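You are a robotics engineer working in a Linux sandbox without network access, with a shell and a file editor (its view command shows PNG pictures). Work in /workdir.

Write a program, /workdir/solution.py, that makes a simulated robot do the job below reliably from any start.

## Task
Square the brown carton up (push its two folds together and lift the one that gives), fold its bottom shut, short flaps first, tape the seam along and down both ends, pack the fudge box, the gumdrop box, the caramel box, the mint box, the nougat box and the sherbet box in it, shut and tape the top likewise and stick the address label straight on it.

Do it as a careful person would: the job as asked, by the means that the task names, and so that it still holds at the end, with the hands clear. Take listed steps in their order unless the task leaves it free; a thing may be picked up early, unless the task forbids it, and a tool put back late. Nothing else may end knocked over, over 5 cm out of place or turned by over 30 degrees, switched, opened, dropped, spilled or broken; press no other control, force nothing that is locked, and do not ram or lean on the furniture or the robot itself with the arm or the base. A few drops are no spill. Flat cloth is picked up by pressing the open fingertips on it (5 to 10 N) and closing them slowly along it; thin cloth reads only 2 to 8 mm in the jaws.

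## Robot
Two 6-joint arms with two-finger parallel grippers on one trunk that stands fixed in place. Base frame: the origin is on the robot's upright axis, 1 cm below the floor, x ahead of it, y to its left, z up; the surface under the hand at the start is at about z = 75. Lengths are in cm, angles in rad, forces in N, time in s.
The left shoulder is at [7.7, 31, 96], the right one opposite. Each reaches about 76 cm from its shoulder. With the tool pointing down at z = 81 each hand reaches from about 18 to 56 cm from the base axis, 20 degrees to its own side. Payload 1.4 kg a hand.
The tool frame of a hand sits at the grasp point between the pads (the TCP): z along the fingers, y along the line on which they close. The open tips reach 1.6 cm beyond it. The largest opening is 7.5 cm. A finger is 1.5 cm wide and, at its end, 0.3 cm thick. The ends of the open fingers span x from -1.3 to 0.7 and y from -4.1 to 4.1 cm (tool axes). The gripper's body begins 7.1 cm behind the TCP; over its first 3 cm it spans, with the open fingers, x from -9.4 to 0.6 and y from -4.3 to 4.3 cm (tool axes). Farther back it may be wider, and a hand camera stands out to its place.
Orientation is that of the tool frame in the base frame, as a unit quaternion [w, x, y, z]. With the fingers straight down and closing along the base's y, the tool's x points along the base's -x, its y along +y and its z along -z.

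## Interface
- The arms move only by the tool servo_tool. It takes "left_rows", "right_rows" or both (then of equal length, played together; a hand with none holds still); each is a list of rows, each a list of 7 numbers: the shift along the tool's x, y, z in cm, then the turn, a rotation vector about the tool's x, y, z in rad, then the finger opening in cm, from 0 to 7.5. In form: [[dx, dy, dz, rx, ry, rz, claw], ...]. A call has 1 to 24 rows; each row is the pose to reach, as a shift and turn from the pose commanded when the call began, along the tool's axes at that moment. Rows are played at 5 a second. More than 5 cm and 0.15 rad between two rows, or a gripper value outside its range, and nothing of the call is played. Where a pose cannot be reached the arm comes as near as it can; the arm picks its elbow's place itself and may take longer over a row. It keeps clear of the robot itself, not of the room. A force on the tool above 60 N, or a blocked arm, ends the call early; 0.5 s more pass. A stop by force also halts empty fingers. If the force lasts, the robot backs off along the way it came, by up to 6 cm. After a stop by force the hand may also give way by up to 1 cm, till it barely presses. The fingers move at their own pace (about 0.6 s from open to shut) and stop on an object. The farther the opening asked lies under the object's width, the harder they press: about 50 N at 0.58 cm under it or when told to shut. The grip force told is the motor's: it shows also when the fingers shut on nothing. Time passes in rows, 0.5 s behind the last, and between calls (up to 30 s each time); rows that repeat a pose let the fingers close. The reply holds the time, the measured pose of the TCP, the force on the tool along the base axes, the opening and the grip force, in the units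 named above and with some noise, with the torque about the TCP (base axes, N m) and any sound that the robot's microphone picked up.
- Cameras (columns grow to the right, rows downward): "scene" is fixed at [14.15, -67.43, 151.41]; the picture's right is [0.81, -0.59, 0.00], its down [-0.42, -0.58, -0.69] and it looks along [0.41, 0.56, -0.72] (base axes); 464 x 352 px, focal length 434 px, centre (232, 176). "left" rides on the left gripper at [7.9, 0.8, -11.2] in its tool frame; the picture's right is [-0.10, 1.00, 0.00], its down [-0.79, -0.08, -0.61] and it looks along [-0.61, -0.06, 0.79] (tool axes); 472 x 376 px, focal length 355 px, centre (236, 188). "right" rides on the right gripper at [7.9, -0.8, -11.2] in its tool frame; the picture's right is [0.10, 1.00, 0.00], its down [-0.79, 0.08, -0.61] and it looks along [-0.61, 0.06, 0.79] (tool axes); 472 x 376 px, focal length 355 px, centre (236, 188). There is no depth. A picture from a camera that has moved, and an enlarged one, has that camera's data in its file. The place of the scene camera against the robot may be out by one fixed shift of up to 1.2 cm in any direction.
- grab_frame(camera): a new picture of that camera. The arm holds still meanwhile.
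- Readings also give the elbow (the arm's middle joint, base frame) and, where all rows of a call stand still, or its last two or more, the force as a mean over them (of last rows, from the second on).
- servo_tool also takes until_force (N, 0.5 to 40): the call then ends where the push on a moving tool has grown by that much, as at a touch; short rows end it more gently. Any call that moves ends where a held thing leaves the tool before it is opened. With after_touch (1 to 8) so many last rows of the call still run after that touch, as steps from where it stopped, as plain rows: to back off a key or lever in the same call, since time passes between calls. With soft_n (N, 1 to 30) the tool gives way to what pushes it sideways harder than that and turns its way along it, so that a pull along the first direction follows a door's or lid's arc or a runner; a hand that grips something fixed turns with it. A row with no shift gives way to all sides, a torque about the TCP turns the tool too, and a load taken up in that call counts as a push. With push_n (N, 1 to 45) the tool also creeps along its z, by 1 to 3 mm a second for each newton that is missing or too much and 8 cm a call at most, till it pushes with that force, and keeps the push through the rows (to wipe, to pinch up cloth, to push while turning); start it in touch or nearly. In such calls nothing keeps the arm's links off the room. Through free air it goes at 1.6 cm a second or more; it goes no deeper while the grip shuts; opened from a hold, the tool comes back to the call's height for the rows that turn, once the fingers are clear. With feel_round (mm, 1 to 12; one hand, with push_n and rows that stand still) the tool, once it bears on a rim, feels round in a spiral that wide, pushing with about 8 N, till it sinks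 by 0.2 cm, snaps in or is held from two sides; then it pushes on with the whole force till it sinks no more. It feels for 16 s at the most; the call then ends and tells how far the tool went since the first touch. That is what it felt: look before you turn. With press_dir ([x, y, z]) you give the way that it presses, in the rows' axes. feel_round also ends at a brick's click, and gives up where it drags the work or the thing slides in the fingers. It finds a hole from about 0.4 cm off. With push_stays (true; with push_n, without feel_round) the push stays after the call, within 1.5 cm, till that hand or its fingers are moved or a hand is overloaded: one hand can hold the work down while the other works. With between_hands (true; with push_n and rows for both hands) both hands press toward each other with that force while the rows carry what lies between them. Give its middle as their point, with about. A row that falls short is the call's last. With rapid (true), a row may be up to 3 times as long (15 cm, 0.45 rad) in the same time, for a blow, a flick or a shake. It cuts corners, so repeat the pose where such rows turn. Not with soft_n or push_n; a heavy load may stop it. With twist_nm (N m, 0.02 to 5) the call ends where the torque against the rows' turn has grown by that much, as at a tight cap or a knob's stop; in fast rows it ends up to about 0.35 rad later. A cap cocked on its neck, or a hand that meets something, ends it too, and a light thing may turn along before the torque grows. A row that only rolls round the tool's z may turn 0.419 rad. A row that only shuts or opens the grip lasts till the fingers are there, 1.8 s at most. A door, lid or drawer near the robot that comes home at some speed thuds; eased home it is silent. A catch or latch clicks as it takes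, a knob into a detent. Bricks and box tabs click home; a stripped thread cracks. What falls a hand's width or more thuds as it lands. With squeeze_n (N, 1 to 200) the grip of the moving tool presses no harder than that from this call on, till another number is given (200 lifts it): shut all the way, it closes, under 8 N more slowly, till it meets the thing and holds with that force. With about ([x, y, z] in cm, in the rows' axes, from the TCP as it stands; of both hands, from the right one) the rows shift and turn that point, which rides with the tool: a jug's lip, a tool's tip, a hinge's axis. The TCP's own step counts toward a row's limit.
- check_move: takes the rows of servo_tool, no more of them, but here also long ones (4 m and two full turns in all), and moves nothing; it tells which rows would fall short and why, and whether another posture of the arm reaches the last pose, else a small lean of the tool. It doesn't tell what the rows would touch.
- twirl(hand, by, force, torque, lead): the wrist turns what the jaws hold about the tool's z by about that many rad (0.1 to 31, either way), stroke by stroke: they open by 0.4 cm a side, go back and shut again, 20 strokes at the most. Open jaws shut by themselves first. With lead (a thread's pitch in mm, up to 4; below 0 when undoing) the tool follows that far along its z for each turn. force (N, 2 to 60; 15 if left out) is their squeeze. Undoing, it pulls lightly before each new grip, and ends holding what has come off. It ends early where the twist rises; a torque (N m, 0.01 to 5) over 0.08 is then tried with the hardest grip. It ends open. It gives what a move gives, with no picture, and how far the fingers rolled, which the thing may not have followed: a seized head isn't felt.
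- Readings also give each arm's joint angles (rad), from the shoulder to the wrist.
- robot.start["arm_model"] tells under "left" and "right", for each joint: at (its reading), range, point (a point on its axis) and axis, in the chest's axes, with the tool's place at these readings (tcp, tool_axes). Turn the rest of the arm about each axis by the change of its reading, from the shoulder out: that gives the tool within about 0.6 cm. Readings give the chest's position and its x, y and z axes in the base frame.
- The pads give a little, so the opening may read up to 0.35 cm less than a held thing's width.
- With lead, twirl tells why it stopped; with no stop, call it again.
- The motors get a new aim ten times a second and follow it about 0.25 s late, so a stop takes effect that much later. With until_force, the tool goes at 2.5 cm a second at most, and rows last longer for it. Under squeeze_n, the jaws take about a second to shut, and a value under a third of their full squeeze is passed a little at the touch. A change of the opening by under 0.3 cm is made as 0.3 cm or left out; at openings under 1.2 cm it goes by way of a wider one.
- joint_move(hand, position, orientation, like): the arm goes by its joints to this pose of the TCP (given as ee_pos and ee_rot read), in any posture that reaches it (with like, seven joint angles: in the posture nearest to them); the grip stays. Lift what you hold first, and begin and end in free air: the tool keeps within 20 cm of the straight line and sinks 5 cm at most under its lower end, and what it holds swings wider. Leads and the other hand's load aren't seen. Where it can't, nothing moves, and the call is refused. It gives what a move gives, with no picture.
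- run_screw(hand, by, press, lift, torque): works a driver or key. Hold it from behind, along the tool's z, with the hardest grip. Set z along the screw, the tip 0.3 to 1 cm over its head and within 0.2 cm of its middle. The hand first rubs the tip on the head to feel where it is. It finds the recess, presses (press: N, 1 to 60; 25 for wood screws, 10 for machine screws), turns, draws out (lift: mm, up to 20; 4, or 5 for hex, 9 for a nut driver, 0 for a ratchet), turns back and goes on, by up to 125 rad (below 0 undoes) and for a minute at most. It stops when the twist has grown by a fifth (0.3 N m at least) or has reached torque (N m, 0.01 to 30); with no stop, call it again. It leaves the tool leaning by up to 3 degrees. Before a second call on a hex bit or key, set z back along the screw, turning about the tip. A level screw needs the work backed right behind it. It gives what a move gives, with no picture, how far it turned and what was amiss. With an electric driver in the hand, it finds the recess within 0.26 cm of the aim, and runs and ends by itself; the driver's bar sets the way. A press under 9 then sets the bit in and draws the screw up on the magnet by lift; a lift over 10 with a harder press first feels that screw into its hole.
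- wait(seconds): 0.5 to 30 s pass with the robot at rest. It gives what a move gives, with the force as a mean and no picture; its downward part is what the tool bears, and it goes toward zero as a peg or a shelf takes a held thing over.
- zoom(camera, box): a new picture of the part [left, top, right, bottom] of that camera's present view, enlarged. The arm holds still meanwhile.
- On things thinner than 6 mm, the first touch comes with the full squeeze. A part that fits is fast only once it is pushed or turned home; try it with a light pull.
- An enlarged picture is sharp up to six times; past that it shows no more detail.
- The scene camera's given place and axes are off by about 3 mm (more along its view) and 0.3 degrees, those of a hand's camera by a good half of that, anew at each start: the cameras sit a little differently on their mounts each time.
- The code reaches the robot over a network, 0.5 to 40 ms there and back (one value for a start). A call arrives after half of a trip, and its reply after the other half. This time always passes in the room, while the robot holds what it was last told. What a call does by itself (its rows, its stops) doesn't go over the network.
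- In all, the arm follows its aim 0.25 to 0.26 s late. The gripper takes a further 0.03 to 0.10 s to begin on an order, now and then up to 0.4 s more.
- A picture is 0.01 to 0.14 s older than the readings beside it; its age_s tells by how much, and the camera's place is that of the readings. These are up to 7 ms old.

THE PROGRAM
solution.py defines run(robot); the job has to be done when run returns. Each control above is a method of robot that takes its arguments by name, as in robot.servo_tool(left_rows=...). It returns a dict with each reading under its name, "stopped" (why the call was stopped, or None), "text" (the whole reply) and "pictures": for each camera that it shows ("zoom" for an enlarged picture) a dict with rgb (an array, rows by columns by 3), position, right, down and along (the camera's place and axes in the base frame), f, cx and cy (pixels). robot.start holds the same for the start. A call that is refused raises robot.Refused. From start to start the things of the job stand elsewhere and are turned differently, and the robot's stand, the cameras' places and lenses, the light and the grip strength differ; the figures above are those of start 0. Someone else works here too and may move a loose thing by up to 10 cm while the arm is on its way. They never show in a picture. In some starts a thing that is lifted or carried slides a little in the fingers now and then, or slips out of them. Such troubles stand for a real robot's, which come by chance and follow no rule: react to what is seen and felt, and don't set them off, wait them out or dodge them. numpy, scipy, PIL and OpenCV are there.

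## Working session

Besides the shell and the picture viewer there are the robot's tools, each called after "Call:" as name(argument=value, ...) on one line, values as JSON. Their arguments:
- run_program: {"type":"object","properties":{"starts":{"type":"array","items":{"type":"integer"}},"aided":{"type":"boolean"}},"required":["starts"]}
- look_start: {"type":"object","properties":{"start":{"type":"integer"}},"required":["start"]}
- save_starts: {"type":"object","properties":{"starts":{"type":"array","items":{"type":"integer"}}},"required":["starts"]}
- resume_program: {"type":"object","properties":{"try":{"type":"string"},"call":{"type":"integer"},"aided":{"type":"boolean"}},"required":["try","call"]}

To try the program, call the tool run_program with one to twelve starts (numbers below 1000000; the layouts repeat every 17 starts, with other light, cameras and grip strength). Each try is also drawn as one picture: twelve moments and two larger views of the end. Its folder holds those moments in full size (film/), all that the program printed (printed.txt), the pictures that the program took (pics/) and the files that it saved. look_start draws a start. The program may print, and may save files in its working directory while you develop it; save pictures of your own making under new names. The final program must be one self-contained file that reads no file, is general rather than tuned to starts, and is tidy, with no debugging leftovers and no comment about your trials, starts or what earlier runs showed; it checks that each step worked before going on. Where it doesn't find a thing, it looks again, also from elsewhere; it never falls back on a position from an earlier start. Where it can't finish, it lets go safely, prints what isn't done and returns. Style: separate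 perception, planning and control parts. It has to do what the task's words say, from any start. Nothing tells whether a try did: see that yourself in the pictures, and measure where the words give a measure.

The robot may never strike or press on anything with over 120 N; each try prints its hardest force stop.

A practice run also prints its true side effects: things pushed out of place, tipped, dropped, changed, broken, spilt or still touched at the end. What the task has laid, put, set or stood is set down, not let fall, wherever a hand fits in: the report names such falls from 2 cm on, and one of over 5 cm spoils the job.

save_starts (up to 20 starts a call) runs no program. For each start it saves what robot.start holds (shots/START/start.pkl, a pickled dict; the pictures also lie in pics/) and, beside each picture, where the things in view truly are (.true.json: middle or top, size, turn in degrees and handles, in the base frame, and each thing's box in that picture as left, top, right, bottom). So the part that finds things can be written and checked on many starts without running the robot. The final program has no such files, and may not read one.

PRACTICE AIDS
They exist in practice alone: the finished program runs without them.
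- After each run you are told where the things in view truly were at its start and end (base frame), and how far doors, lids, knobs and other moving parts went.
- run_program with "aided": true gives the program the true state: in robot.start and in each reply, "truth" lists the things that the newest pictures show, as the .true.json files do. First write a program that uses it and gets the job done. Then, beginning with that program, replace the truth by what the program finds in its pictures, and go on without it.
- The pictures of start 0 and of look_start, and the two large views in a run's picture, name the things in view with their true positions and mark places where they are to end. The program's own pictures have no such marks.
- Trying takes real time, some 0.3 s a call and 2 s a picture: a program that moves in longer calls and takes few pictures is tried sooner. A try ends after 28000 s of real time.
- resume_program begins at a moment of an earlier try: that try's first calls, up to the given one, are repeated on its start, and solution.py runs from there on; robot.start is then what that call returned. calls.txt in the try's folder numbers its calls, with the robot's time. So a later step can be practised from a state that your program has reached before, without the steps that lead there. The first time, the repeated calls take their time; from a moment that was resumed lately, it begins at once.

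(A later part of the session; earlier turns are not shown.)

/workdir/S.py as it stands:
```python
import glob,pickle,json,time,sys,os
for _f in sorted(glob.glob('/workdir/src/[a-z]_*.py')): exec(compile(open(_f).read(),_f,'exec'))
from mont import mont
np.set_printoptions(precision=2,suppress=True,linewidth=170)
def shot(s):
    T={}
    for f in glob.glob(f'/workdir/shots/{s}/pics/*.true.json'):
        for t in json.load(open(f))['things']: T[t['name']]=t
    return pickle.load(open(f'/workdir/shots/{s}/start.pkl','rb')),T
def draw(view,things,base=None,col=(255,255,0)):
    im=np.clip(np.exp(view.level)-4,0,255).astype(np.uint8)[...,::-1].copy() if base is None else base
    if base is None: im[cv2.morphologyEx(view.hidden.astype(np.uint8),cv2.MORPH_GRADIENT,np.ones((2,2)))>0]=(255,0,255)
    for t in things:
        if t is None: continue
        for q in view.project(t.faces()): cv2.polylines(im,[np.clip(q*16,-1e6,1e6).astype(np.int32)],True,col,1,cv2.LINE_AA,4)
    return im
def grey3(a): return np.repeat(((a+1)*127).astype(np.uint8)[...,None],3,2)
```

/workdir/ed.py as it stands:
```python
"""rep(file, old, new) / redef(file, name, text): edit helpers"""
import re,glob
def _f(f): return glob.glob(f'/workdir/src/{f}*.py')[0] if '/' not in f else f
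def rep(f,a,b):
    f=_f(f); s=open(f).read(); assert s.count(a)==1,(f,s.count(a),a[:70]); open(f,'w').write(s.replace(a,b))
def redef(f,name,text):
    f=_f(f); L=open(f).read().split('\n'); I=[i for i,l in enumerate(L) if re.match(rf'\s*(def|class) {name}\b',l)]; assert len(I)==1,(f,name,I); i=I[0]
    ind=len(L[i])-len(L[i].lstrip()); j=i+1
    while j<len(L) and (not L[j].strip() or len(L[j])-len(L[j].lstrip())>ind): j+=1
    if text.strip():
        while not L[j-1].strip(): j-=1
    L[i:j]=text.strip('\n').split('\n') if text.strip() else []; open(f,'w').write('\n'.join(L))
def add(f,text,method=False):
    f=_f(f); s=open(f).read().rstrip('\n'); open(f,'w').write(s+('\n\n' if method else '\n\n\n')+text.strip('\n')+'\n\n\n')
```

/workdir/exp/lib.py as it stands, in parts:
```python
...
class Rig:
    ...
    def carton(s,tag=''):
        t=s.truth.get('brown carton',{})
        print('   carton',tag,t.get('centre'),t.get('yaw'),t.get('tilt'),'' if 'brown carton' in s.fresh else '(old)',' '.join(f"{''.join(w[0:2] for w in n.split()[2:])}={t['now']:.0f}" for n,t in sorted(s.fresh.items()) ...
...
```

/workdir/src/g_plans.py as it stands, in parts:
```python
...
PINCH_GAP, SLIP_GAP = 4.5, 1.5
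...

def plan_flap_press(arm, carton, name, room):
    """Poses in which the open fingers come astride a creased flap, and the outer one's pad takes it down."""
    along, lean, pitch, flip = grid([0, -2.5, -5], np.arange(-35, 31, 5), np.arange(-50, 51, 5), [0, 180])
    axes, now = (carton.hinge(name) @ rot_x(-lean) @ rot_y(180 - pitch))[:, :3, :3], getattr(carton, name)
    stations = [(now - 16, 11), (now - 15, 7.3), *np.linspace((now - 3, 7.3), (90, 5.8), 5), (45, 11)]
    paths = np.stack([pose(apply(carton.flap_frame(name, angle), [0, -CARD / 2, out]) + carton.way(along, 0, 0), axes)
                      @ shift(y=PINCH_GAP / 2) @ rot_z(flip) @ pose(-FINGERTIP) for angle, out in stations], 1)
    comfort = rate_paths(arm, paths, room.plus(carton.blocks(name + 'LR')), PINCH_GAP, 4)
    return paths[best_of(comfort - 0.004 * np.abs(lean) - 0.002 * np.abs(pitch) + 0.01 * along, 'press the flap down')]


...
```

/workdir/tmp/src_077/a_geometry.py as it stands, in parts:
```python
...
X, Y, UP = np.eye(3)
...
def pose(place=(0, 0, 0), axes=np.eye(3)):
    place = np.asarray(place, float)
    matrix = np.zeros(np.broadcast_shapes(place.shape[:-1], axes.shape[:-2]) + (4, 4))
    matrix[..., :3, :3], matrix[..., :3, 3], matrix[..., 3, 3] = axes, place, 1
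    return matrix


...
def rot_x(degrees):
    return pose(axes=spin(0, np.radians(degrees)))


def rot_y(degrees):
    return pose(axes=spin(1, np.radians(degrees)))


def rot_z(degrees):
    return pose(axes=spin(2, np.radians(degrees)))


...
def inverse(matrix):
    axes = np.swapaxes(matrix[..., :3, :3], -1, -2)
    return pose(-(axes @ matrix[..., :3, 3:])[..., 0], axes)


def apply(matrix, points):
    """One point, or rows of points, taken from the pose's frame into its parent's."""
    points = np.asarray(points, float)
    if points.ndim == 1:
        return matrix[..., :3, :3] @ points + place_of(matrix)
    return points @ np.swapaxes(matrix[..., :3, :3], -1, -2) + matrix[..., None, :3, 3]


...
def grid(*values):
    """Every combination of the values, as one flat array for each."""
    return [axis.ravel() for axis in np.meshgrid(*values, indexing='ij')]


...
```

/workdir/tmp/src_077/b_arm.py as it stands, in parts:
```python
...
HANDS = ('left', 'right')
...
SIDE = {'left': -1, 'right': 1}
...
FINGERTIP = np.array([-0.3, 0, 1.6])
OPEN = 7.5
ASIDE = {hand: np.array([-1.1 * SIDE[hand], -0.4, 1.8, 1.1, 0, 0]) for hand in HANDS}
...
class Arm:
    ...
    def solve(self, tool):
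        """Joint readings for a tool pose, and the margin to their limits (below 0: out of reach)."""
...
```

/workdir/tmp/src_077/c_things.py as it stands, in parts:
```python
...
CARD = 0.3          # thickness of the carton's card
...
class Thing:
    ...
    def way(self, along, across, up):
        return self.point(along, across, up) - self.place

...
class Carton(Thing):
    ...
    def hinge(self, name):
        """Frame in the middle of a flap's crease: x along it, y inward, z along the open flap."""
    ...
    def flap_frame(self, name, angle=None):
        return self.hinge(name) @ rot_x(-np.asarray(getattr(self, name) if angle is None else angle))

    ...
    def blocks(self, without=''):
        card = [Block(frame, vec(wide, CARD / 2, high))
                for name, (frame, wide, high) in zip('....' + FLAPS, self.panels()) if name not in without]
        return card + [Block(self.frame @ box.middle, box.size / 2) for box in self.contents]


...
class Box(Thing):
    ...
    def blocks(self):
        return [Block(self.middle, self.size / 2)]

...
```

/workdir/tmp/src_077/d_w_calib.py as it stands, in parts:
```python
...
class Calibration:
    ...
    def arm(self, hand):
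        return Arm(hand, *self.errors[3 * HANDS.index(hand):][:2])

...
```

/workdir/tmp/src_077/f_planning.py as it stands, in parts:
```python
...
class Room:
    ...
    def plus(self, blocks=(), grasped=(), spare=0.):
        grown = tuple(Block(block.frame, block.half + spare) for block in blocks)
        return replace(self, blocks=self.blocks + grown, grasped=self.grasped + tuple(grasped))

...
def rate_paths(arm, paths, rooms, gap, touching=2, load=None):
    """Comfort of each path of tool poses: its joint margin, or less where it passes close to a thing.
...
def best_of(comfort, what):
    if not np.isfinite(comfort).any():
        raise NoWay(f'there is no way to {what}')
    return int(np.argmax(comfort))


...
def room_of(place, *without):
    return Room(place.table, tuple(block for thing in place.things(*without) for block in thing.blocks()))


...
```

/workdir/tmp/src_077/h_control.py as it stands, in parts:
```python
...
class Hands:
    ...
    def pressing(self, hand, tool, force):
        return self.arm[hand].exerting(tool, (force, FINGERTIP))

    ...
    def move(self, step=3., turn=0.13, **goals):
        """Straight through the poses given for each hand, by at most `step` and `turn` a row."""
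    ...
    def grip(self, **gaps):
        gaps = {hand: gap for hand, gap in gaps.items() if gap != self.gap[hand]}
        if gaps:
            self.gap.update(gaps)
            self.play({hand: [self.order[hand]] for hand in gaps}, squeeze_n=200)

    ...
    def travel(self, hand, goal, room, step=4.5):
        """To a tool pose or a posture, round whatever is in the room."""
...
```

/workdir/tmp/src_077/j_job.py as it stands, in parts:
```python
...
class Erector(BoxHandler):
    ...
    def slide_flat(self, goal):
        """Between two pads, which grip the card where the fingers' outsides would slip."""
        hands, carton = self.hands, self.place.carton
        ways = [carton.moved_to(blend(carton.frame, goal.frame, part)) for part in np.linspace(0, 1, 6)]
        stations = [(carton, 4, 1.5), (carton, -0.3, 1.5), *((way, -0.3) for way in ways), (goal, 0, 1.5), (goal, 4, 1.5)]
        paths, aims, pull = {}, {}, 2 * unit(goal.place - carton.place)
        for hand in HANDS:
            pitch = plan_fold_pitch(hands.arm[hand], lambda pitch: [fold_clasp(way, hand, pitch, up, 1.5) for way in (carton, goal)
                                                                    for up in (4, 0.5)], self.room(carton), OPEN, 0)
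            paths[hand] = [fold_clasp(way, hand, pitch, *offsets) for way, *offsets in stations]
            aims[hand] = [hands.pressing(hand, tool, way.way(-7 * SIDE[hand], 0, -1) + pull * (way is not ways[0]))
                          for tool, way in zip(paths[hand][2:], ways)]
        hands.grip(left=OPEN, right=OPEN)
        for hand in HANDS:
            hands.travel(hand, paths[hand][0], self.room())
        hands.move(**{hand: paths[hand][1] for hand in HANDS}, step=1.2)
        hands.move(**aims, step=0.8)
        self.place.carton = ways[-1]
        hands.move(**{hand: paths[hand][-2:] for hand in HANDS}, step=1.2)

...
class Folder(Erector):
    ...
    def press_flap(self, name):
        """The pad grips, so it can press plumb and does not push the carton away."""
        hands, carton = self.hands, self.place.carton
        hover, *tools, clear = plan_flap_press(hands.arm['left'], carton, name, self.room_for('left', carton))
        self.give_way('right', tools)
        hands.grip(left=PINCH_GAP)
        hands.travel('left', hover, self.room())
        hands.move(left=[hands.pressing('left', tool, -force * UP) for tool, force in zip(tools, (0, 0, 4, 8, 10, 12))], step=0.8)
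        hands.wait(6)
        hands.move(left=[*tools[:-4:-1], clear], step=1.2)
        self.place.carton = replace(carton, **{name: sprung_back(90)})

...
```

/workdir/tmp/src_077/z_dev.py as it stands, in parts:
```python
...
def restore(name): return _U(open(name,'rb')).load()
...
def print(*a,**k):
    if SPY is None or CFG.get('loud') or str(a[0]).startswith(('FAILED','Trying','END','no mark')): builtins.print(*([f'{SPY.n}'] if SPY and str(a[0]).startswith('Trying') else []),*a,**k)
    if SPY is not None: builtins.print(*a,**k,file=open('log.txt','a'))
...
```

```bash
cd /workdir && export PYTHONPATH=$PYTHONPATH:. OMP_NUM_THREADS=1 OPENBLAS_NUM_THREADS=1; cp tmp/e1.py tmp/takeover_edit.py; cp tmp/src_077/g_plans.py src/; cat > tmp/e1.py <<'E'
from ed import *
rep('b_','OPEN = 7.5','BARE_EDGE = np.array([0.7, 0, 1.6])      # of the shut fingertip; the pads show there, so it grips\nOPEN = 7.5')
redef('g_','plan_flap_press','''def plan_flap_press(arm, carton, name, room):
    """Poses in which the fingertip's bare edge takes a creased flap down; the first and last are clear of it."""
    along, lean, pitch = grid(np.arange(-9, 1, 1.5), np.arange(-15, 11, 5), np.arange(-36, 37, 4))
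    axes, now = (carton.hinge(name) @ rot_x(45) @ rot_y(pitch) @ rot_x(-45 - lean) @ rot_z(90) @ rot_x(180))[:, :3, :3], getattr(carton, name)
    stations = [(now - 12, 11), (now - 13, 7.3), *np.linspace((now - 3, 7), (90, 6.6), 5), (45, 11)]
    paths = np.stack([pose(apply(carton.flap_frame(name, angle), [0, -CARD / 2, out]) + carton.way(along, 0, 0), axes)
                      @ pose(-BARE_EDGE) for angle, out in stations], 1)
    comfort = rate_paths(arm, paths, room.plus(carton.blocks(name + 'LR')), 0, 4)
    return paths[best_of(comfort - 0.002 * np.abs(lean) - 0.004 * np.abs(pitch) + 0.01 * along, 'press the flap down')]
'''.replace("rot_x(45) @ rot_y(pitch) @ rot_x(-45 - lean)","rot_x(-40) @ rot_y(pitch) @ rot_x(40 - lean)"))
rep('j_','''        hands.grip(left=PINCH_GAP)
        hands.travel('left', hover, self.room())''','''        hands.grip(left=0)
        hands.travel('left', hover, self.room())''')
rep('j_','(0, 0, 4, 8, 10, 12)','(0, 0, 4, 6, 8, 10)')
rep('j_','"""The pad grips, so it can press plumb','"""The fingertip grips, so it can press plumb')
E
python tmp/e1.py; cat > tmp/p1.py <<'E'
from S import *
import S
_b=S.best_of
def bo(c,w):
    bo.v=np.max(c); return _b(c,w)
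S.best_of=bo
for r in ('077_start2','077_start14','077_start15'):
    J=restore(f'runs/{r}/mark0.pkl')[0]; P=J.place
    for spot in (J.spot,J.packing_spot):
        room=room_of(P,P.carton,P.gun,*P.boxes.values())
        for name,o in (('F',0),('N',53)):
            c=replace(spot,L=90,R=90,N=o,F=o); c=replace(c,**{name:25});arm=J.hands.arm['left']
            t=plan_flap_press(arm,c,name,room); b=inverse(c.frame)@t[3]
            print(r,name,b[:3,3],'x',b[:3,0],'z',b[:3,2],arm.solve(t)[1].min().round(2),round(bo.v,2))
E
python tmp/p1.py; ./lg 077:11 150 235 | cut -c1-200
```

```text
077_start2 F [-3.53  5.18 25.76] x [-0.34 -0.93 -0.17] z [ 0.48 -0.01 -0.88] 0.34 0.15
077_start2 N [-3.61 -5.05 25.78] x [-0.29  0.92 -0.25] z [ 0.51 -0.07 -0.86] 0.35 0.16
077_start2 F [-0.27  5.24 17.37] x [-0.22 -0.98 -0.03] z [ 0.26 -0.03 -0.96] 0.34 0.26
077_start2 N [-0.35 -4.96 17.45] x [-0.17  0.97 -0.2 ] z [ 0.3  -0.14 -0.94] 0.41 0.25
077_start14 F [-9.61  5.   25.69] x [-0.29 -0.92 -0.25] z [ 0.51  0.07 -0.86] 0.34 0.08
077_start14 N [-9.61 -5.   25.69] x [-0.29  0.92 -0.25] z [ 0.51 -0.07 -0.86] 0.25 -0.01
077_start14 F [-0.32  5.21 17.3 ] x [-0.26 -0.96 -0.04] z [ 0.31 -0.04 -0.95] 0.36 0.25
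077_start14 N [-0.32 -5.21 17.3 ] x [-0.26  0.96 -0.04] z [ 0.31  0.04 -0.95] 0.35 0.25
077_start15 F [-4.98  5.12 25.71] x [-0.3  -0.94 -0.15] z [ 0.43  0.01 -0.9 ] 0.36 0.17
077_start15 N [-6.55 -4.99 25.74] x [-0.26  0.94 -0.23] z [ 0.46 -0.09 -0.88] 0.41 0.14
077_start15 F [-0.21  5.19 17.34] x [-0.18 -0.98 -0.02] z [ 0.21 -0.02 -0.98] 0.36 0.29
077_start15 N [-0.25 -5.05 17.39] x [-0.16  0.98 -0.1 ] z [ 0.23 -0.07 -0.97] 0.35 0.27
155 sherbet (56.6,-2.9,-52) [7. 4.6 2.9] (array([0. , 0.1, 0. ]), 0, [4.6, 6.9, 2.9])
159 . take_box:5 | l tip -17.3 26.6 5.2 lag -0.2 -0.2 -0.9 F 0 1 2 g7.5
161 . take_box:9 | l tip -17.5 26.6 1.1 lag -0.2 -0.5 -1.1 F 1 -0 2 g7.5
163 gripped 4.52 8.0
164 . take_box:11 | l tip -17.9 25.7 4.0 lag 0.4 0.6 1.9 F 0 0 -3 g4.5
166 . move_box:6 | l tip -40.9 26.1 1.3 lag -0.1 -0.0 -0.4 F 1 -0 1 g4.5
168 . move_box:9 | l tip -40.8 25.6 4.9 lag -0.2 0.4 1.0 F -0 -0 -2 g7.5
173 caramel (51.6,-18.7,-5) [7.1 4.8 3.1] (array([-0.1, 0. , 0. ]), 0, [4.8, 7.1, 3.0])
176 . take_box:5 | l tip -1.9 22.1 6.3 lag -0.1 -0.2 -1.2 F 1 1 2 g7.5
178 . take_box:9 | l tip -2.0 21.9 1.7 lag -0.1 -0.3 -1.4 F -4 -3 1 g7.5
180 gripped 5.02 11.0
181 . take_box:11 | l tip -2.5 21.6 4.6 lag 0.4 0.3 2.0 F 3 3 -3 g5.0
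184 . move_box:6 | l tip -59.1 27.7 1.8 lag -0.3 -0.5 -1.0 F 0 1 1 g4.7
186 . move_box:9 | l tip -59.1 26.9 4.9 lag -0.4 0.2 1.0 F -1 0 -1 g7.5
#2 make room for @186 18s
191 see(29.6,-19.4,-93) c2 | T(29.8,-19.5,-93) t90 c2 
195 . slide_flat:15 | l tip -18.5 0.4 1.6 lag -0.3 -0.5 -0.6 F -1 0 1 g7.5 | r tip 18.6 0.4 1.4 lag 0.2 -0.4 -0.4 F -0 0 1 g7.5
197 . slide_flat:16 | l tip -28.3 8.6 2.3 lag -0.3 0.2 -0.4 F -0 -3 2 g7.5 | r tip -0.2 11.9 1.7 lag -0.4 -0.2 0.0 F -1 -4 1 g7.5
198 . slide_flat:18 | l tip -18.6 -0.5 4.6 lag -0.2 0.5 0.7 F -1 0 -2 g7.5 | r tip 18.4 -0.2 4.5 lag 0.4 0.3 0.8 F -1 -0 -1 g7.5
203 see(37.0,-1.5,-80) c2 | T(37.0,-1.6,-80) t90 c2 
206 . slide_flat:15 | l tip -18.6 0.3 1.6 lag -0.2 -0.4 -0.7 F -1 1 1 g7.5 | r tip 18.8 0.3 1.5 lag -0.0 -0.3 -0.5 F -0 -1 2 g7.5
207 . slide_flat:16 | l tip -8.4 4.5 3.1 lag 0.3 -0.2 -0.3 F -2 -3 1 g7.5 | r tip 19.8 0.9 1.6 lag 0.1 -0.2 -0.2 F -1 -0 1 g7.5
208 . slide_flat:18 | l tip -18.7 -0.8 4.5 lag -0.1 0.8 0.8 F -0 1 -2 g7.5 | r tip 18.5 -0.4 4.6 lag 0.3 0.5 0.7 F -1 -1 -1 g7.5
213 see(36.5,0.5,-79) c2 | T(36.7,0.4,-79) t90 c2 
216 . slide_flat:15 | l tip -18.5 0.2 1.5 lag -0.2 -0.3 -0.5 F -0 1 2 g7.5 | r tip 18.8 0.4 1.6 lag 0.0 -0.4 -0.6 F -0 0 1 g7.5
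217 . slide_flat:16 | l tip -6.2 4.4 3.1 lag 0.2 -0.0 -0.3 F -2 -2 0 g7.5 | r tip 21.7 0.3 1.5 lag 0.2 0.1 -0.2 F -1 -4 1 g7.5
218 . slide_flat:18 | l tip -18.6 -0.6 4.6 lag -0.2 0.6 0.7 F 0 -0 -1 g7.5 | r tip 18.5 -0.4 4.5 lag 0.3 0.4 0.8 F -0 -1 -1 g7.5
223 see(36.0,2.9,-79) c2 | T(36.1,2.8,-78) t90 c2 
226 . slide_flat:15 | l tip -18.5 0.3 1.6 lag -0.3 -0.3 -0.6 F 0 1 2 g7.5 | r tip 18.8 0.3 1.6 lag 0.0 -0.3 -0.6 F 0 -1 2 g7.5
227 . slide_flat:16 | l tip -3.5 4.5 3.2 lag 0.0 -0.1 -0.4 F -2 -4 1 g7.5 | r tip 24.4 0.3 1.5 lag 0.1 -0.2 -0.1 F -2 -2 1 g7.5
228 . slide_flat:18 | l tip -18.8 -0.6 4.8 lag -0.0 0.6 0.5 F 0 -1 -2 g7.5 | r tip 18.5 -0.4 4.5 lag 0.3 0.4 0.8 F -0 -1 -1 g7.5
233 see(35.5,5.3,-78) c2 | T(35.7,5.2,-77) t90 c2 
FAILED square the carton up 233 Trouble('it did not work in several tries') until:1987 < shape:1992 < square_up:2336 < run:2839
234 end T(35.7,5.2,-77) t90 c2 
```

```bash
cd /workdir && for s in 2 6 7 8 14 15 16; do echo "== $s"; grep -A4 -B1 "slide_flat:15" runs/077_start$s/log.txt | grep -v "slide_flat:18\|unfold" | sed 's/ g7.5//g' | cut -c1-150; done
```

```text
== 2
  156 see(33.4,-13.3,-104) c2  | T(33.5,-13.3,-104) t90 c2 
   160 . slide_flat:15 | l tip -19.0 0.5 1.8 lag 0.1 -0.5 -0.8 F 0 -1 2 | r tip 19.2 0.2 1.2 lag -0.2 -0.2 -0.3 F -0 0 2
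   162 . slide_flat:16 | l tip -32.3 -0.9 1.5 lag 0.9 0.5 0.2 F -2 1 3 | r tip -0.9 9.8 1.6 lag -3.4 -1.0 0.2 F 9 -2 1
  168 see(41.6,1.9,-85) c2  | T(41.6,1.7,-85) t90 c2 
== 6
  225 see(42.1,-12.4,-111) c2  | T(42.2,-12.3,-110) t90 c2 
   228 . slide_flat:15 | l tip -19.0 0.4 2.0 lag 0.0 -0.4 -1.0 F -0 -0 1 | r tip 18.9 0.3 1.4 lag 0.0 -0.3 -0.5 F -0 -1 1
   229 . slide_flat:16 | l tip -21.3 -8.8 1.5 lag 2.0 -0.8 0.4 F -4 2 1 | r tip 9.8 3.6 1.2 lag -3.0 -1.8 0.7 F 7 -0 0
  235 see(41.6,-6.2,-88) c2  | T(41.6,-6.2,-88) t90 c2 
== 7
  157 see(29.0,-23.8,-89) c2  | T(29.0,-24.1,-89) t90 c2 
   161 . slide_flat:15 | l tip -18.4 0.4 1.6 lag -0.2 -0.4 -0.6 F -0 -0 1 | r tip 18.7 0.3 1.3 lag -0.1 -0.3 -0.4 F 0 -0 1
   163 . slide_flat:16 | l tip -33.8 13.0 1.6 lag 1.8 -0.2 -0.3 F -5 -4 3 | r tip -1.1 6.7 1.3 lag -2.9 1.0 0.8 F 6 -4 1
  169 see(38.0,-6.0,-100) c3  | T(38.2,-6.2,-99) t90 c2 
== 8
  193 see(35.5,-26.6,-106) c2  | T(35.5,-26.6,-106) t90 c2 
   197 . slide_flat:15 | l tip -18.4 0.2 1.9 lag -0.4 -0.2 -0.9 F 0 -0 1 | r tip 18.9 0.2 1.4 lag -0.1 -0.2 -0.4 F -0 -1 1
   199 . slide_flat:16 | l tip -36.9 -4.7 2.1 lag 1.3 0.2 -0.1 F -4 -0 6 | r tip -5.3 6.0 1.2 lag -3.7 -1.3 0.6 F 8 -4 2
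  205 see(41.6,-5.5,-85) c2  | T(41.6,-5.7,-85) t90 c2 
== 14
  235 see(49.6,-9.1,-81) c2  | T(49.6,-9.1,-82) t90 c2 
   239 . slide_flat:15 | l tip -18.5 0.1 1.8 lag -0.4 -0.1 -0.8 F 1 -0 1 | r tip 18.8 0.2 1.9 lag 0.1 -0.2 -0.9 F -0 1 1
   240 . slide_flat:16 | l tip -10.0 -1.0 2.8 lag -0.0 -0.4 -0.7 F 0 1 1 | r tip 16.6 -5.9 1.6 lag -0.0 -2.0 -0.4 F 2 4 2
  246 see(50.1,-2.1,-83) c2  | T(50.2,-2.2,-84) t90 c2 
   249 . slide_flat:15 | l tip -18.6 0.1 1.8 lag -0.2 -0.1 -0.8 F 0 -1 1 | r tip 19.0 0.4 1.5 lag -0.1 -0.4 -0.6 F 1 -1 1
   250 . slide_flat:16 | l tip -6.5 -1.5 1.6 lag 3.8 -0.9 0.6 F -9 -2 1 | r tip 26.2 -7.1 1.2 lag -2.3 -1.0 0.0 F 5 3 3
  256 see(47.0,-12.5,-94) c2  | T(47.0,-12.5,-95) t90 c2 
== 15
  103 see(34.1,-4.8,-82) c2  | T(34.2,-4.7,-82) t90 c2 
   107 . slide_flat:15 | l tip -18.8 0.2 1.3 lag -0.1 -0.2 -0.4 F -1 1 1 | r tip 18.8 0.3 1.6 lag 0.1 -0.4 -0.6 F 0 1 1
   108 . slide_flat:16 | l tip -14.8 7.9 1.4 lag 3.3 0.6 1.0 F -8 -2 1 | r tip 17.7 1.0 1.3 lag -1.3 0.9 0.6 F 4 1 0
  114 see(38.5,-5.9,-94) c2  | T(38.6,-5.7,-94) t90 c2 
== 16
  173 see(41.9,-9.4,-80) c2  | T(41.9,-9.4,-80) t90 c2 
   176 . slide_flat:15 | l tip -18.7 0.3 1.6 lag -0.2 -0.3 -0.6 F 0 1 1 | r tip 18.9 0.3 1.7 lag -0.0 -0.3 -0.7 F -1 1 0 g7.4
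   177 . slide_flat:16 | l tip -19.8 3.8 1.6 lag 1.9 0.2 -0.1 F -6 -4 3 | r tip 13.3 -0.4 1.4 lag -3.5 -0.8 0.6 F 7 2 1
  183 see(42.7,-6.0,-88) c2  | T(42.7,-6.0,-88) t90 c2 
```

```bash
cd /workdir && cat > tmp/e1.py <<'E'
from ed import *
rep('j_','''            aims[hand] = [hands.pressing(hand, tool, way.way(-7 * SIDE[hand], 0, -1) + pull * (way is not ways[0]))
                          for tool, way in zip(paths[hand][2:], ways)]''','''            forces = [-3 * UP, carton.way(-6 * SIDE[hand], 0, -3), *(way.way(-7 * SIDE[hand], 0, -1.5) + pull for way in ways[1:])]
            aims[hand] = [hands.pressing(hand, tool, force) for tool, force in zip(paths[hand][1:], forces)]''')
rep('j_','''        hands.move(**{hand: paths[hand][1] for hand in HANDS}, step=1.2)
        hands.move(**aims, step=0.8)''','''        hands.move(**{hand: aims[hand][0] for hand in HANDS}, step=1.2)
        hands.move(**{hand: aims[hand][1] for hand in HANDS}, step=0.8)
        hands.move(**{hand: aims[hand][2:] for hand in HANDS}, step=0.8)''')
E
python tmp/e1.py; ./lg 077:6 412 606 | grep -v "let_go\|draw_back\|take_gun\|lay_gun" | cut -c1-170
```

```text
412 see(45.9,-3.0,-48) c90 N54 R96 F55 L97 | T(45.9,-3.0,-47) t0 c89 bb53 fb53 lb93 rb93
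#6 fold the long @412 5s
428 start gun centre [-0.2 -0.2 -0.4] handle [ 5.8 -0.1 -0.6] roller [18.1 -0.6 -5.8] T(45.8,-3.0,-47) t0 c89 bb53 fb53 rb93
431 . hold_down:5 | l tip -7.6 0.2 25.8 lag 0.1 -0.2 -0.4 F 1 -0 1 g7.5
432 . hold_down:8 | l tip -7.6 0.2 18.9 lag -5.1 -1.2 -5.6 F 1 0 16 g7.4
433 [15.6 -5.7 98. ] [15.6 -0.3 -6.6]
434 [14.6 -5.7 98. ] [14.6 -0.1 -6.4]
435 [13.6 -5.7 98. -5.5] [13.2 0. -6.2]
436 [13.6 -0.5 98. -5.5 -1. ] [13.2 0.2 -1.3]
437 [13.6 1.2 98. -2.5 -1. ] [12.6 -0. 0.7]
438 [13.6 1.6 98. -3. -1. ] [10. -0.8 1.2]
439 [10. 1.2 98. -0.7 9. ] [ 8.8 -0.6 0.7]
440 [ 6. 1.2 98. -1. 9. ] [5.9 0.5 0.7]
441 [ 2. 1.2 98. -1. 9. ] [1.9 0.2 0.7]
442 . lift_off:2 | l tip -7.3 0.1 19.2 lag -0.2 -0.1 -0.3 F 2 2 2 g7.5
444 half gun centre [-0.5 -0. -0.3] handle [ 5.5 -0. -0.5] roller [1.9 0.3 0.7] T(45.6,-3.2,-47) t0 c89 bb90 fb90 lb93 rb93
447 . hold_down:5 | l tip -7.9 6.7 23.1 lag -0.1 0.1 -0.7 F 1 0 1 g0.0
448 . hold_down:8 | l tip -8.9 6.8 18.6 lag -4.5 0.3 -8.6 F -2 -1 20 g0.0
449 [-1.4 1.2 85. -1. 9. ] [-1.9 0.2 0.7]
450 [-4.9 1.2 72. -1. 9. ] [-5.7 -0. 0.7]
451 [-8.3 1.2 59. -1. 9. ] [-8.6 -0.1 0.6]
452 [-11.8 1.2 46. -1. 9. ] [-12. 0.1 0.5]
453 [-14.1 1.2 46. ] [-13.6 0.1 1.2]
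454 [-14.1 -2.4 46. ] [-13.8 0.3 -1.7]
455 [-13.6 -2.4 46. 5.5 0.5] [-12.7 -0.4 -2.1]
456 [-13.6 -5.4 47. 5.5 1. ] [-12.4 -0.6 -4.8]
[457] heard: snap
457 [-13.6 -6.4 55. 5.5 0.5] [-12.1 -0.2 -6.5]
458 [-16.6 -6.4 55. ] [-16.5 0.6 -6.3]
459 [-17.6 7. 70. ] [-17.6 0.5 6.3]
460 . lift_off:2 | l tip -8.0 7.0 19.1 lag -0.0 -0.2 -0.2 F -0 -1 0 g0.0
462 end gun centre [-0.3 -0.1 -0.2] handle [ 5.7 -0.2 -0.3] roller [-17.6 0.4 6.3] T(47.4,-3.3,-42) t0 c89 bb90 fb90 lb93 rb93
473 see(47.6,-3.3,-41) c89 N90 R96 F90 L97 | T(47.3,-3.4,-42) t0 c89 bb90 fb90 lb93 rb93
tape [ 7. 7. 20. 37. 22. 44. 44. 36. 34. 21. 26. 37. 36. 36.]
494 start gun centre [-0. -0.1 -0.6] handle [ 6. -0.1 -0.8] roller [18.2 -0.4 -5.4] T(47.4,-3.4,-42) t0 c89 bb90 fb90 rb93
497 . hold_down:5 | l tip -7.5 0.1 26.1 lag 0.0 -0.1 -0.7 F -0 -0 -0 g7.5
498 . hold_down:8 | l tip -8.9 0.0 18.9 lag -4.0 -0.5 -5.8 F -1 1 20 g7.5
499 [15.6 -5.7 98. ] [15.6 -0.2 -6.5]
500 [14.6 -5.7 98. ] [14.5 -0.2 -6.6]
501 [13.6 -5.7 98. -5.5] [13.2 -0.1 -6.5]
502 [13.6 -0.5 98. -5.5 -1. ] [13.2 0.1 -0.8]
503 [13.6 1.2 98. -2.5 -1. ] [10.5 -0.3 2.1]
504 [10.5 1.2 98. -0.7 9. ] [ 9.2 -0.5 0.8]
505 [ 6.2 1.2 98. -1. 9. ] [6.3 0.4 0.8]
506 [ 2. 1.2 98. -1. 9. ] [2. 0.2 0.8]
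507 . lift_off:2 | l tip -8.7 -0.0 19.1 lag 1.2 0.0 -0.3 F -5 -1 5 g7.5
509 half gun centre [-0.3 -0.1 -0.4] handle [ 5.7 -0.1 -0.7] roller [1.9 0.3 0.8] T(47.4,-3.3,-42) t0 c89 bb90 fb90 lb93 rb93
512 . hold_down:5 | l tip -8.0 6.7 23.0 lag 0.1 0.1 -0.6 F 0 1 1 g0.0
513 . hold_down:8 | l tip -8.0 7.2 18.7 lag -4.2 0.9 -9.2 F 1 1 20 g0.0
514 [-1.4 1.2 85. -1. 9. ] [-2.1 0.2 0.8]
515 [-4.9 1.2 72. -1. 9. ] [-5.4 0.2 0.8]
516 [-8.3 1.2 59. -1. 9. ] [-9.3 -0.1 0.7]
517 [-11.8 1.2 46. -1. 9. ] [-12.8 0.1 0.5]
518 [-14.1 1.2 46. ] [-14. -0.2 1. ]
519 [-14.1 -2.4 46. ] [-14.3 0.4 -2. ]
520 [-13.6 -2.4 46. 5.5 0.5] [-12.2 -0.8 -2. ]
521 [-13.6 -5.4 47. 5.5 1. ] [-11.1 -1.5 -5. ]
[522] heard: snap
522 [-13.6 -6.4 55. 5.5 0.5] [-11.3 -0.5 -6.4]
523 [-16.6 -6.4 55. ] [-16.4 0.7 -6.5]
524 [-17.6 7. 70. ] [-17.6 0.8 6.3]
525 . lift_off:2 | l tip -8.1 6.6 19.2 lag 0.1 0.2 -0.3 F 1 1 -0 g0.0
527 end gun centre [-0.1 -0.1 -0.2] handle [ 5.9 -0.2 -0.4] roller [-17.6 0.8 6.3] T(49.9,-4.0,-34) t0 c89 bb90 fb90 lb93
538 see(50.1,-4.1,-34) c89 N90 R96 F90 L97 | T(49.9,-4.0,-34) t0 c89 bb90 fb90 lb93 rb93
tape [nan nan nan 53. 46. 35. 42. 38. 34. 29. 36. 43. 41. 42.]
#7 tape the botto @543 6s
547 . roll_over:12 | l tip -12.2 -5.1 14.8 lag 4.4 -0.0 6.6 F -15 1 1 g0.0 | r tip 11.9 -5.1 12.9 lag -6.4 0.6 1.5 F 9 -1 -1 g0.0
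551 . roll_over:13 | l tip -12.8 11.1 14.2 lag 3.4 -1.4 4.1 F -16 1 1 g0.0 | r tip 9.4 2.2 13.0 lag -9.2 1.3 -0.5 F 11 -8 -2 g0.0
552 . roll_over:15 | l tip -15.2 4.8 12.8 lag -0.2 -0.2 0.2 F 3 3 -1 g0.0 | r tip 15.2 4.6 13.3 lag 0.2 -0.1 -0.4 F -2 -3 0 g0.0
557 see(57.6,5.6,-55) c89 | T(57.0,5.4,-55) t0 c89 
#8 lay the carton @557 1s
561 . tip_upright:11 | l tip 1.0 -4.7 20.6 lag 0.2 0.4 1.3 F -1 -1 -2 g6.0
562 . tip_upright:13 | l tip 1.2 -5.1 20.4 lag 0.0 -0.2 -0.2 F 1 1 0 g2.0
566 . tip_upright:15 | l tip -14.1 -2.2 16.1 lag -0.0 0.1 -0.6 F -1 -2 1 g0.0
568 . unpinch:3 | l tip 1.0 8.6 19.3 lag 0.2 0.1 1.0 F -2 -1 -2 g4.5
573 see(60.8,10.5,-76) c89 N4 F24 | T(60.2,10.5,-77) t0 c89 
577 . tip_upright:11 | l tip 1.1 -4.9 20.3 lag 0.1 0.6 1.5 F 1 -1 -2 g6.0
578 . tip_upright:13 | l tip 1.1 -5.3 19.8 lag 0.1 -0.0 0.3 F 3 3 -1 g2.0
582 . tip_upright:15 | l tip -8.3 -11.5 16.1 lag -0.1 0.0 -0.7 F -0 -1 1 g0.0
584 . unpinch:3 | l tip 1.0 8.5 19.4 lag 0.3 0.2 0.9 F -2 -0 -2 g4.5
589 see(63.7,10.1,-94) c89 N6 F48 | T(63.2,9.8,-93) t0 c89 
593 . tip_upright:11 | l tip 1.2 -4.8 20.5 lag -0.0 0.5 1.3 F 0 -1 -2 g6.0
594 . tip_upright:13 | l tip 1.2 -5.5 19.4 lag 0.0 0.2 0.7 F 2 1 -0 g2.0
598 . tip_upright:15 | l tip -4.7 -16.4 16.1 lag -0.1 0.1 -0.6 F 0 -1 0 g0.0
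600 . unpinch:3 | l tip 1.0 8.6 19.3 lag 0.3 0.1 0.9 F -0 -1 -1 g4.5
605 see(67.0,8.7,-95) c89 N2 F54 | T(66.1,8.7,-95) t0 c89 
FAILED stand it on its bottom 605 Trouble('it did not work in several tries') until:1987 < shape:1992 < stand_on_bottom:2373 < run:2839
606 end T(66.1,8.7,-95) t0 c89 
```

```bash
cd /workdir && ./lg 077:15 294 500 | grep -v "let_go\|draw_back\|take_gun\|lay_gun\|lift_off" | cut -c1-150 | head -70; ./show look_at_tape tape_depths
```

```text
294 . press_flap:9 | l tip -5.4 0.6 27.0 lag 0.1 0.2 0.9 F 1 -2 -2 g4.5
299 see(39.9,-6.7,-44) c87 N54 R93 F54 L96 | T(40.3,-6.5,-44) t0 c88 bb53 fb53 lb92 rb89
#6 fold the long @299 4s
315 start gun centre [ 0.3 -0. -0.2] handle [6.3 0.2 0.1] roller [18.1 -0.4 -5.5] T(40.2,-6.5,-44) t0 c88 bb53 fb53 ft-3 rb89
318 . hold_down:5 | l tip -6.0 0.2 26.1 lag -0.0 -0.2 -0.7 F 1 -0 1 g7.5
319 . hold_down:8 | l tip -6.1 -0.2 18.6 lag -5.0 0.2 -5.7 F -1 1 14 g7.4
320 [15.6 -5.7 98. ] [15.7 -0.1 -6.1]
321 [14.6 -5.7 98. ] [14.7 -0. -6. ]
322 [13.6 -5.7 98. -5.5] [13.5 0. -5.8]
323 [13.6 -0.5 98. -5.5 -1. ] [13.4 0. -1.3]
324 [13.6 1.2 98. -2.5 -1. ] [12.6 -0.1 1.3]
325 [13.6 1.6 98. -3. -1. ] [ 9.6 -0.7 1.5]
326 [ 9.6 1.2 98. -0.7 9. ] [ 8.2 -0.5 1.1]
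327 [ 5.8 1.2 98. -1. 9. ] [5.5 0.4 1.1]
328 [ 2. 1.2 98. -1. 9. ] [1.8 0.2 1.1]
331 half gun centre [-0.1 0. -0.2] handle [5.9 0.1 0.1] roller [1.8 0.2 1.1] T(40.2,-6.6,-44) t0 c88 bb90 fb90 lb92 rb90
334 . hold_down:5 | l tip -8.1 6.6 22.7 lag 0.0 0.2 -0.4 F -1 -0 1 g0.0
335 . hold_down:8 | l tip -8.1 7.2 18.4 lag -2.9 1.7 -7.9 F 1 2 19 g0.0
336 [-1.4 1.2 85. -1. 9. ] [-2.2 0.2 1. ]
337 [-4.9 1.2 72. -1. 9. ] [-5.7 0.2 1. ]
338 [-8.3 1.2 59. -1. 9. ] [-8.8 -0.1 0.9]
339 [-11.8 1.2 46. -1. 9. ] [-11.7 -0.1 0.8]
340 [-14.1 1.2 46. ] [-13.8 0.2 1.2]
341 [-14.1 -2.2 46. ] [-14. 0.4 -1.5]
342 [-13.6 -2.2 46. 5.5 0.5] [-13.1 0.1 -1.7]
343 [-13.6 -5.2 47. 5.5 1. ] [-13.2 -0.3 -4.4]
[344] heard: snap
344 [-13.6 -6.2 55. 5.5 0.5] [-13.4 0.3 -5.5]
345 [-16.6 -6.2 55. ] [-16.6 0. -6.2]
346 [-17.6 7. 70. ] [-17.7 0.2 6.6]
349 end gun centre [-0. -0.3 0. ] handle [ 5.9 -0.4 0.4] roller [-17.6 0.2 6.6] T(40.3,-6.5,-44) t0 c88 bb90 fb90 lb92 rb90
360 see(40.1,-7.0,-45) c90 N90 R93 F90 L96 | T(40.3,-6.5,-44) t0 c88 bb90 fb90 ft-4 lb92 rb90
tape [nan nan nan 55. 53. 47. 43. 19. 7. 21. 28. 67. 66. 65.]
381 start gun centre [ 0.6 0. -0.2] handle [6.6 0.1 0. ] roller [18.6 -0.3 -4.9] T(40.3,-6.5,-44) t0 c88 bb90 fb90 ft-4 lb92
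384 . hold_down:5 | l tip -5.8 0.1 25.9 lag -0.2 -0.1 -0.6 F 1 -1 2 g7.5
385 . hold_down:8 | l tip -7.2 -0.1 18.6 lag -4.0 0.2 -5.6 F -1 1 17 g7.5
386 [15.6 -5.7 98. ] [15.9 -0.1 -5.9]
387 [14.6 -5.7 98. ] [14.6 -0.2 -6.1]
388 [13.6 -5.7 98. -5.5] [13.2 -0.1 -6. ]
389 [13.6 -0.5 98. -5.5 -1. ] [13.2 -0.1 -1.2]
390 [13.6 1.2 98. -2.5 -1. ] [12.9 0.2 1. ]
391 [13.6 1.6 98. -3. -1. ] [10.4 -0.3 1.7]
392 [10.4 1.2 98. -0.7 9. ] [ 9.1 -0.5 1.4]
393 [ 6.2 1.2 98. -1. 9. ] [6.3 0.6 1.4]
394 [ 2. 1.2 98. -1. 9. ] [2.1 0.5 1.3]
397 half gun centre [ 0.2 -0. -0.2] handle [6.1 0. 0.2] roller [2. 0.5 1.4] T(40.2,-6.5,-44) t0 c88 bb90 fb90 lb92
400 . hold_down:5 | l tip -7.9 6.8 22.8 lag -0.1 -0.1 -0.5 F 1 0 2 g0.0
401 . hold_down:8 | l tip -8.1 7.2 18.4 lag -1.5 2.5 -7.6 F -0 1 18 g0.0
402 [-1.4 1.2 85. -1. 9. ] [-2. 0.2 1.3]
403 [-4.9 1.2 72. -1. 9. ] [-5.5 0.1 1.3]
404 [-8.3 1.2 59. -1. 9. ] [-8.7 -0. 1.2]
405 [-11.8 1.2 46. -1. 9. ] [-11.7 -0.3 1. ]
406 [-14.1 1.2 46. ] [-13.9 0.2 1.3]
407 [-14.1 -2. 46. ] [-14.2 0.3 -1.2]
408 [-13.6 -2. 46. 5.5 0.5] [-13.7 0.2 -1.5]
[409] heard: rip, snap
409 [-13.6 -5. 47. 5.5 1. ] [-13.7 -0.1 -4. ]
410 [-13.6 -6. 55. 5.5 0.5] [-13.9 0.1 -5. ]
411 [-16.6 -6. 55. ] [-16.5 -0.1 -5.7]
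412 [-17.6 7. 70. ] [-17.7 -0.1 6.8]
415 end gun centre [ 0.2 -0.2 0. ] handle [ 6.2 -0.3 0.5] roller [-17.7 -0.1 6.8] T(40.2,-6.5,-44) t0 c88 bb90 fb90 lb92
426 see(40.0,-7.1,-45) c90 N90 R93 F90 L96 | T(40.2,-6.6,-44) t0 c88 bb90 fb90 ft-4 lb92 rb90
tape [nan nan nan 54. 52. 47. 42. 19. 7. 22. 29. 69. 66. 65.]
447 start gun centre [ 0.4 0.1 -0.3] handle [ 6.3 0.2 -0.3] roller [18.6 0. -4.8] T(40.2,-6.6,-44) t0 c88 bb90 fb90 ft-4 lb92
450 . hold_down:5 | l tip -6.0 0.2 25.8 lag -0.1 -0.2 -0.4 F 1 -0 1 g7.5
451 . hold_down:8 | l tip -7.2 -0.2 18.6 lag -4.0 0.1 -5.7 F 0 1 17 g7.5
452 [15.6 -5.7 98. ] [15.7 -0.1 -6. ]
453 [14.6 -5.7 98. ] [14.7 -0.2 -6.1]
454 [13.6 -5.7 98. -5.5] [13.2 -0.1 -6. ]
455 [13.6 -0.5 98. -5.5 -1. ] [13.1 -0. -1.1]
# i_eyes.py
    def look_at_tape(self):
        """Whether tape shows wherever the seam's line can be seen."""
        carton = self.place.carton
        views = [self.close_up(carton.point(0, 0, carton.top - 3), 36)]
        for hand in HANDS:
            outward = carton.way(SIDE[hand], 0, 0)
            views += self.glance(hand, carton.point(SIDE[hand] * 8, 0, carton.top), (25, 42), steepness=15, side=outward + 0.7 * UP)
        depths = tape_depths(carton, views)
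        print('   tape', np.round(depths * 100))
        return not (depths < 0.08).any()
# e_find.py
def tape_depths(carton, views):
    """How much deeper the brown is on the seam's line than beside it: up the right end, along the top, down the left.

    It is NaN where no view shows it.
    """
    downs = np.array([3.5, 2.5, 1.5])
    points = np.vstack([vec(carton.end, 0, carton.top - downs), vec(np.linspace(10.5, -10.5, 8), 0, carton.top),
                        vec(-carton.end, 0, carton.top - downs[::-1])])
    normals = np.repeat([X, UP, -X], (3, 8, 3), 0) @ carton.frame[:3, :3].T
    points = apply(carton.frame, points[:, None] + vec(0, [-1, -0.6, 0.6, 1, -6, -5, 5, 6], 0))
    total, weights = np.zeros((2, len(points)))
    for view in views:
        pixels = view.project(points)
        depth = view.sample(view.tint, pixels) @ unit(view.brown)
        shown = (view.shows(pixels) & ~view.sample(view.hidden, pixels) & (depth > 0.15)).all(1)
        weight = shown * ramp((unit(place_of(view.frame) - points[:, 0]) * normals).sum(1), 0.25, 0.7)
        total, weights = total + weight * (depth[:, :4].mean(1) - depth[:, 4:].mean(1)), weights + weight
    return total / np.where(weights > 0.1, weights, np.nan)
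```

```bash
cd /workdir && export PYTHONPATH=$PYTHONPATH:. OMP_NUM_THREADS=1 OPENBLAS_NUM_THREADS=1; cat lk.py; ls runs/077_start15/look03[5-9]* runs/077_start6/look04[6-9]* runs/077_start7/look04*; ./show View
```

```text
"""lk.py RUN[:start] call... [L]: montage of logged looks with the result drawn -> tmp/m.png (L: likeness too)"""
from S import *
rows=[]; like='L' in sys.argv
for n in sys.argv[1:]:
    if n=='L': continue
    if ':' in n or not rows and n[0]=='0': d=sorted(glob.glob('runs/'+n.replace(':','_start')+('' if ':' in n else '*')))[-1]; continue
    L=restore(f'{d}/look{int(n):04d}.pkl'); ims=[]; lk=[]; r=L['r']
    if not hasattr(r,'faces'): r={'look_at_gun':L['before'].gun,'look_at_label':L['before'].label}.get(L['name'],L['before'].carton)
    for s in L['shots'][-3:]:
        v=L['cal'].view(s); ims.append(cv2.resize(draw(v,[r],s.picture['rgb'][...,::-1].copy()),(330,260)))
        if like:
            l=sight_carton(v).likeness if isinstance(r,Carton) else like_gun(v) if isinstance(r,Gun) else like_paper(v,r) if isinstance(r,Label) else like_box(v.beside(L['before'].carton),L['a'][0],r.place)
            lk.append(cv2.resize(draw(v,[r],np.dstack([np.uint8(127*(l+1))]*3)),(330,260)))
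    for im in (ims,lk):
        if im: rows.append(np.hstack(im+[im[0]*0]*(3-len(im))))
cv2.imwrite('tmp/m.png',np.vstack(rows))
runs/077_start15/look0360.pkl
runs/077_start15/look0365.pkl
runs/077_start15/look0372.pkl
runs/077_start6/look0473.pkl
runs/077_start6/look0478.pkl
runs/077_start6/look0485.pkl
runs/077_start7/look0409.pkl
runs/077_start7/look0414.pkl
runs/077_start7/look0420.pkl
runs/077_start7/look0473.pkl
runs/077_start7/look0478.pkl
runs/077_start7/look0484.pkl
# d_vision.py
class View:
    """A picture, its camera's pose, and where the robot may be in the way.

    A tint is (log red/green, log blue/green): shading hardly changes it.
    """

    def __init__(self, picture, frame):
        self.frame, self.focal = frame, picture['f']
        self.centre = np.array([picture['cx'], picture['cy']]) - 0.5
        self.level = np.log(cv2.GaussianBlur(picture['rgb'].astype(np.float32), (0, 0), 0.8) + 4)
        self.light = self.level.max(-1)
        self.tint = self.level[..., ::2] - self.level[..., 1:2]
        self.size = np.array(self.light.shape[::-1])
        self.hidden = np.zeros(self.light.shape, bool)
        self.may_be_carton = ~self.hidden
        self.grey, self.brown, self.table_light = np.zeros(2), CARTON_TINT, np.median(self.light)

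    def rays(self, pixels):
        """Unit directions in the camera's frame."""
        slope = (pixels - self.centre) / self.focal
        return unit(vec(slope[..., 0], slope[..., 1], 1))

    def pixels(self, seen):
        """Pixels of points given in the camera's frame."""
        return seen[..., :2] / np.maximum(seen[..., 2:], 0.1) * self.focal + self.centre

    def project(self, points):
        return self.pixels(apply(inverse(self.frame), points))

    def on_level(self, pixels, height):
        rays = self.rays(pixels) @ self.frame[:3, :3].T
        return place_of(self.frame) + rays * (height - self.frame[2, 3]) / np.minimum(rays[..., 2:], -1e-3)

    def shows(self, pixels):
        return ((pixels >= 0) & (pixels <= self.size - 1)).all(-1)

    def sample(self, image, pixels):
        index = np.clip(np.rint(pixels), 0, self.size - 1).astype(int)
        return image[index[..., 1], index[..., 0]]

    def lattice(self, step=1):
        return np.dstack(np.meshgrid(np.arange(0, self.size[0], step), np.arange(0, self.size[1], step)))

    def hide(self, middles, radii):
        mask = self.hidden.astype(np.uint8)
        for seen, radius in zip(apply(inverse(self.frame), middles), radii):
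            if seen[2] > 2 * radius:
                size = self.focal * radius * norm(seen) / seen[2] ** 2
                cv2.circle(mask, np.rint(self.pixels(seen)).astype(int).tolist(), int(size), 1, -1)
        self.hidden = mask > 0

    def beside(self, carton):
        """Make the view ready for a search for other things, which a carton that is not flat may hide."""
        seen = apply(inverse(self.frame), carton.faces())
        mask = beyond_outline(seen, self.rays(self.lattice()).reshape(-1, 3)) < 1 / norm(seen).mean()
        self.may_be_carton = mask.reshape(self.hidden.shape)
        self.hidden = self.hidden | (self.may_be_carton & (carton.corner > 8))
        return self
```

```bash
cd /workdir && export PYTHONPATH=$PYTHONPATH:. OMP_NUM_THREADS=1 OPENBLAS_NUM_THREADS=1; sed -i 's/(330,260)/(W,W*4\/\/5)/g; s/^rows=\[\]/W=int(os.environ.get("W",330)); rows=[]/' lk.py; sed -i "s/ims.append(cv2.resize(draw(v,\[r\],/ims.append(cv2.resize(draw(v,[] if os.environ.get('RAW') else [r],/" lk.py; W=460 RAW=1 python lk.py 077:15 372 077:6 485 543
```

```text
(no output)
```

View /workdir/tmp/m.png

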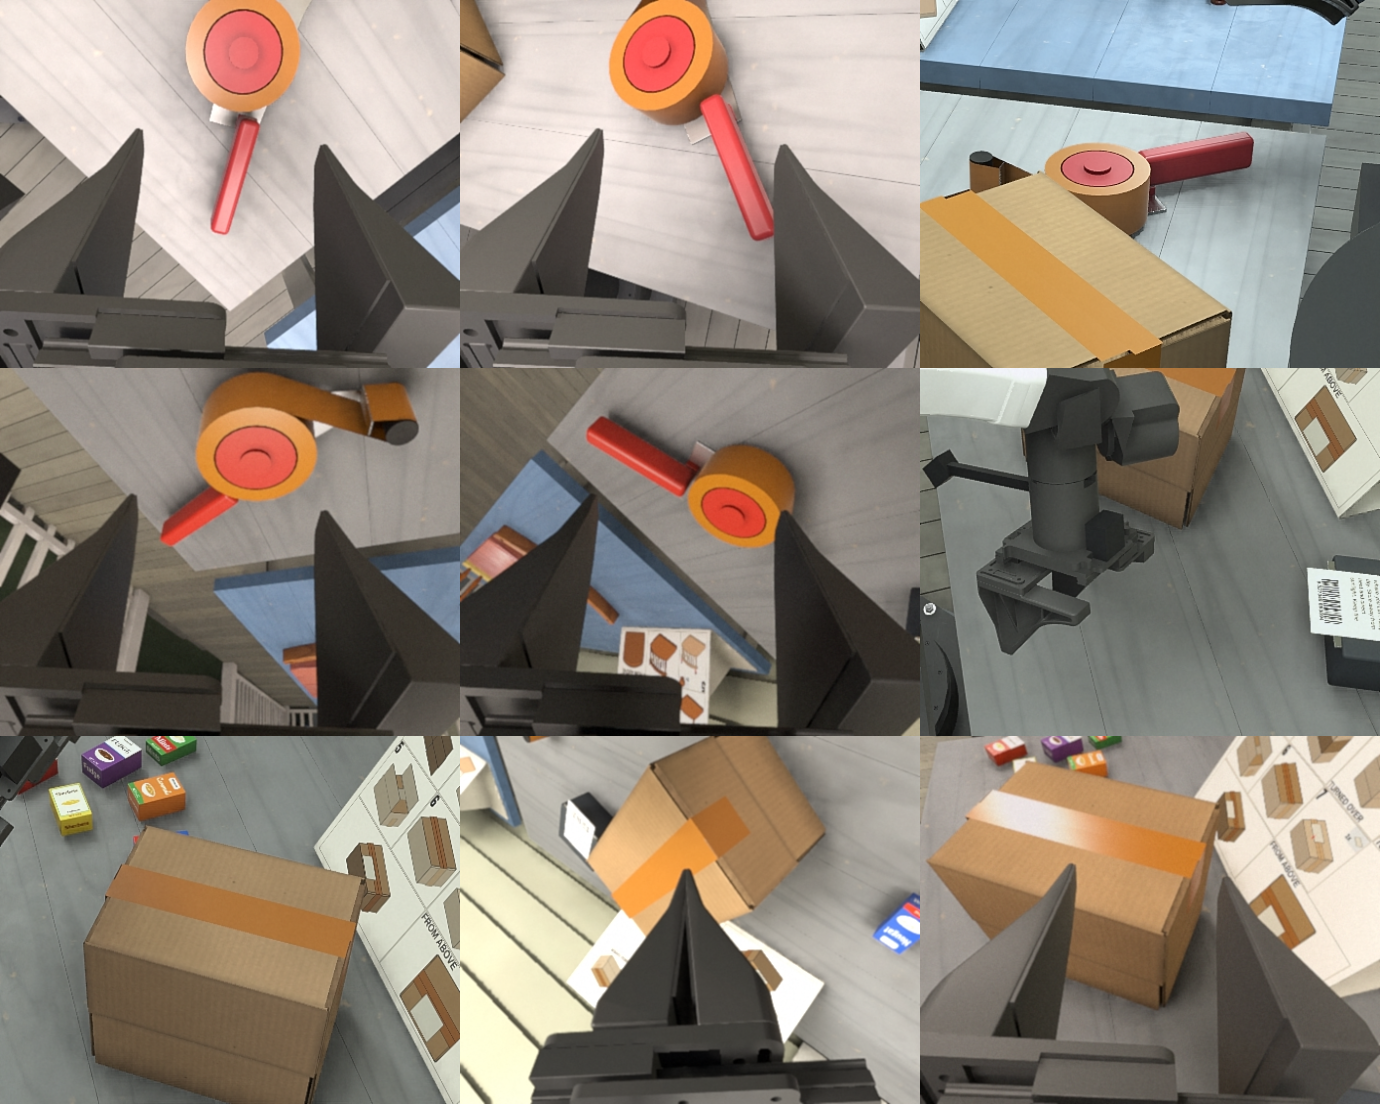

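```bash
cd /workdir && export PYTHONPATH=$PYTHONPATH:. OMP_NUM_THREADS=1 OPENBLAS_NUM_THREADS=1; W=360 RAW=1 python lk.py 077:15 365 077:6 478
```

```text
(no output)
```

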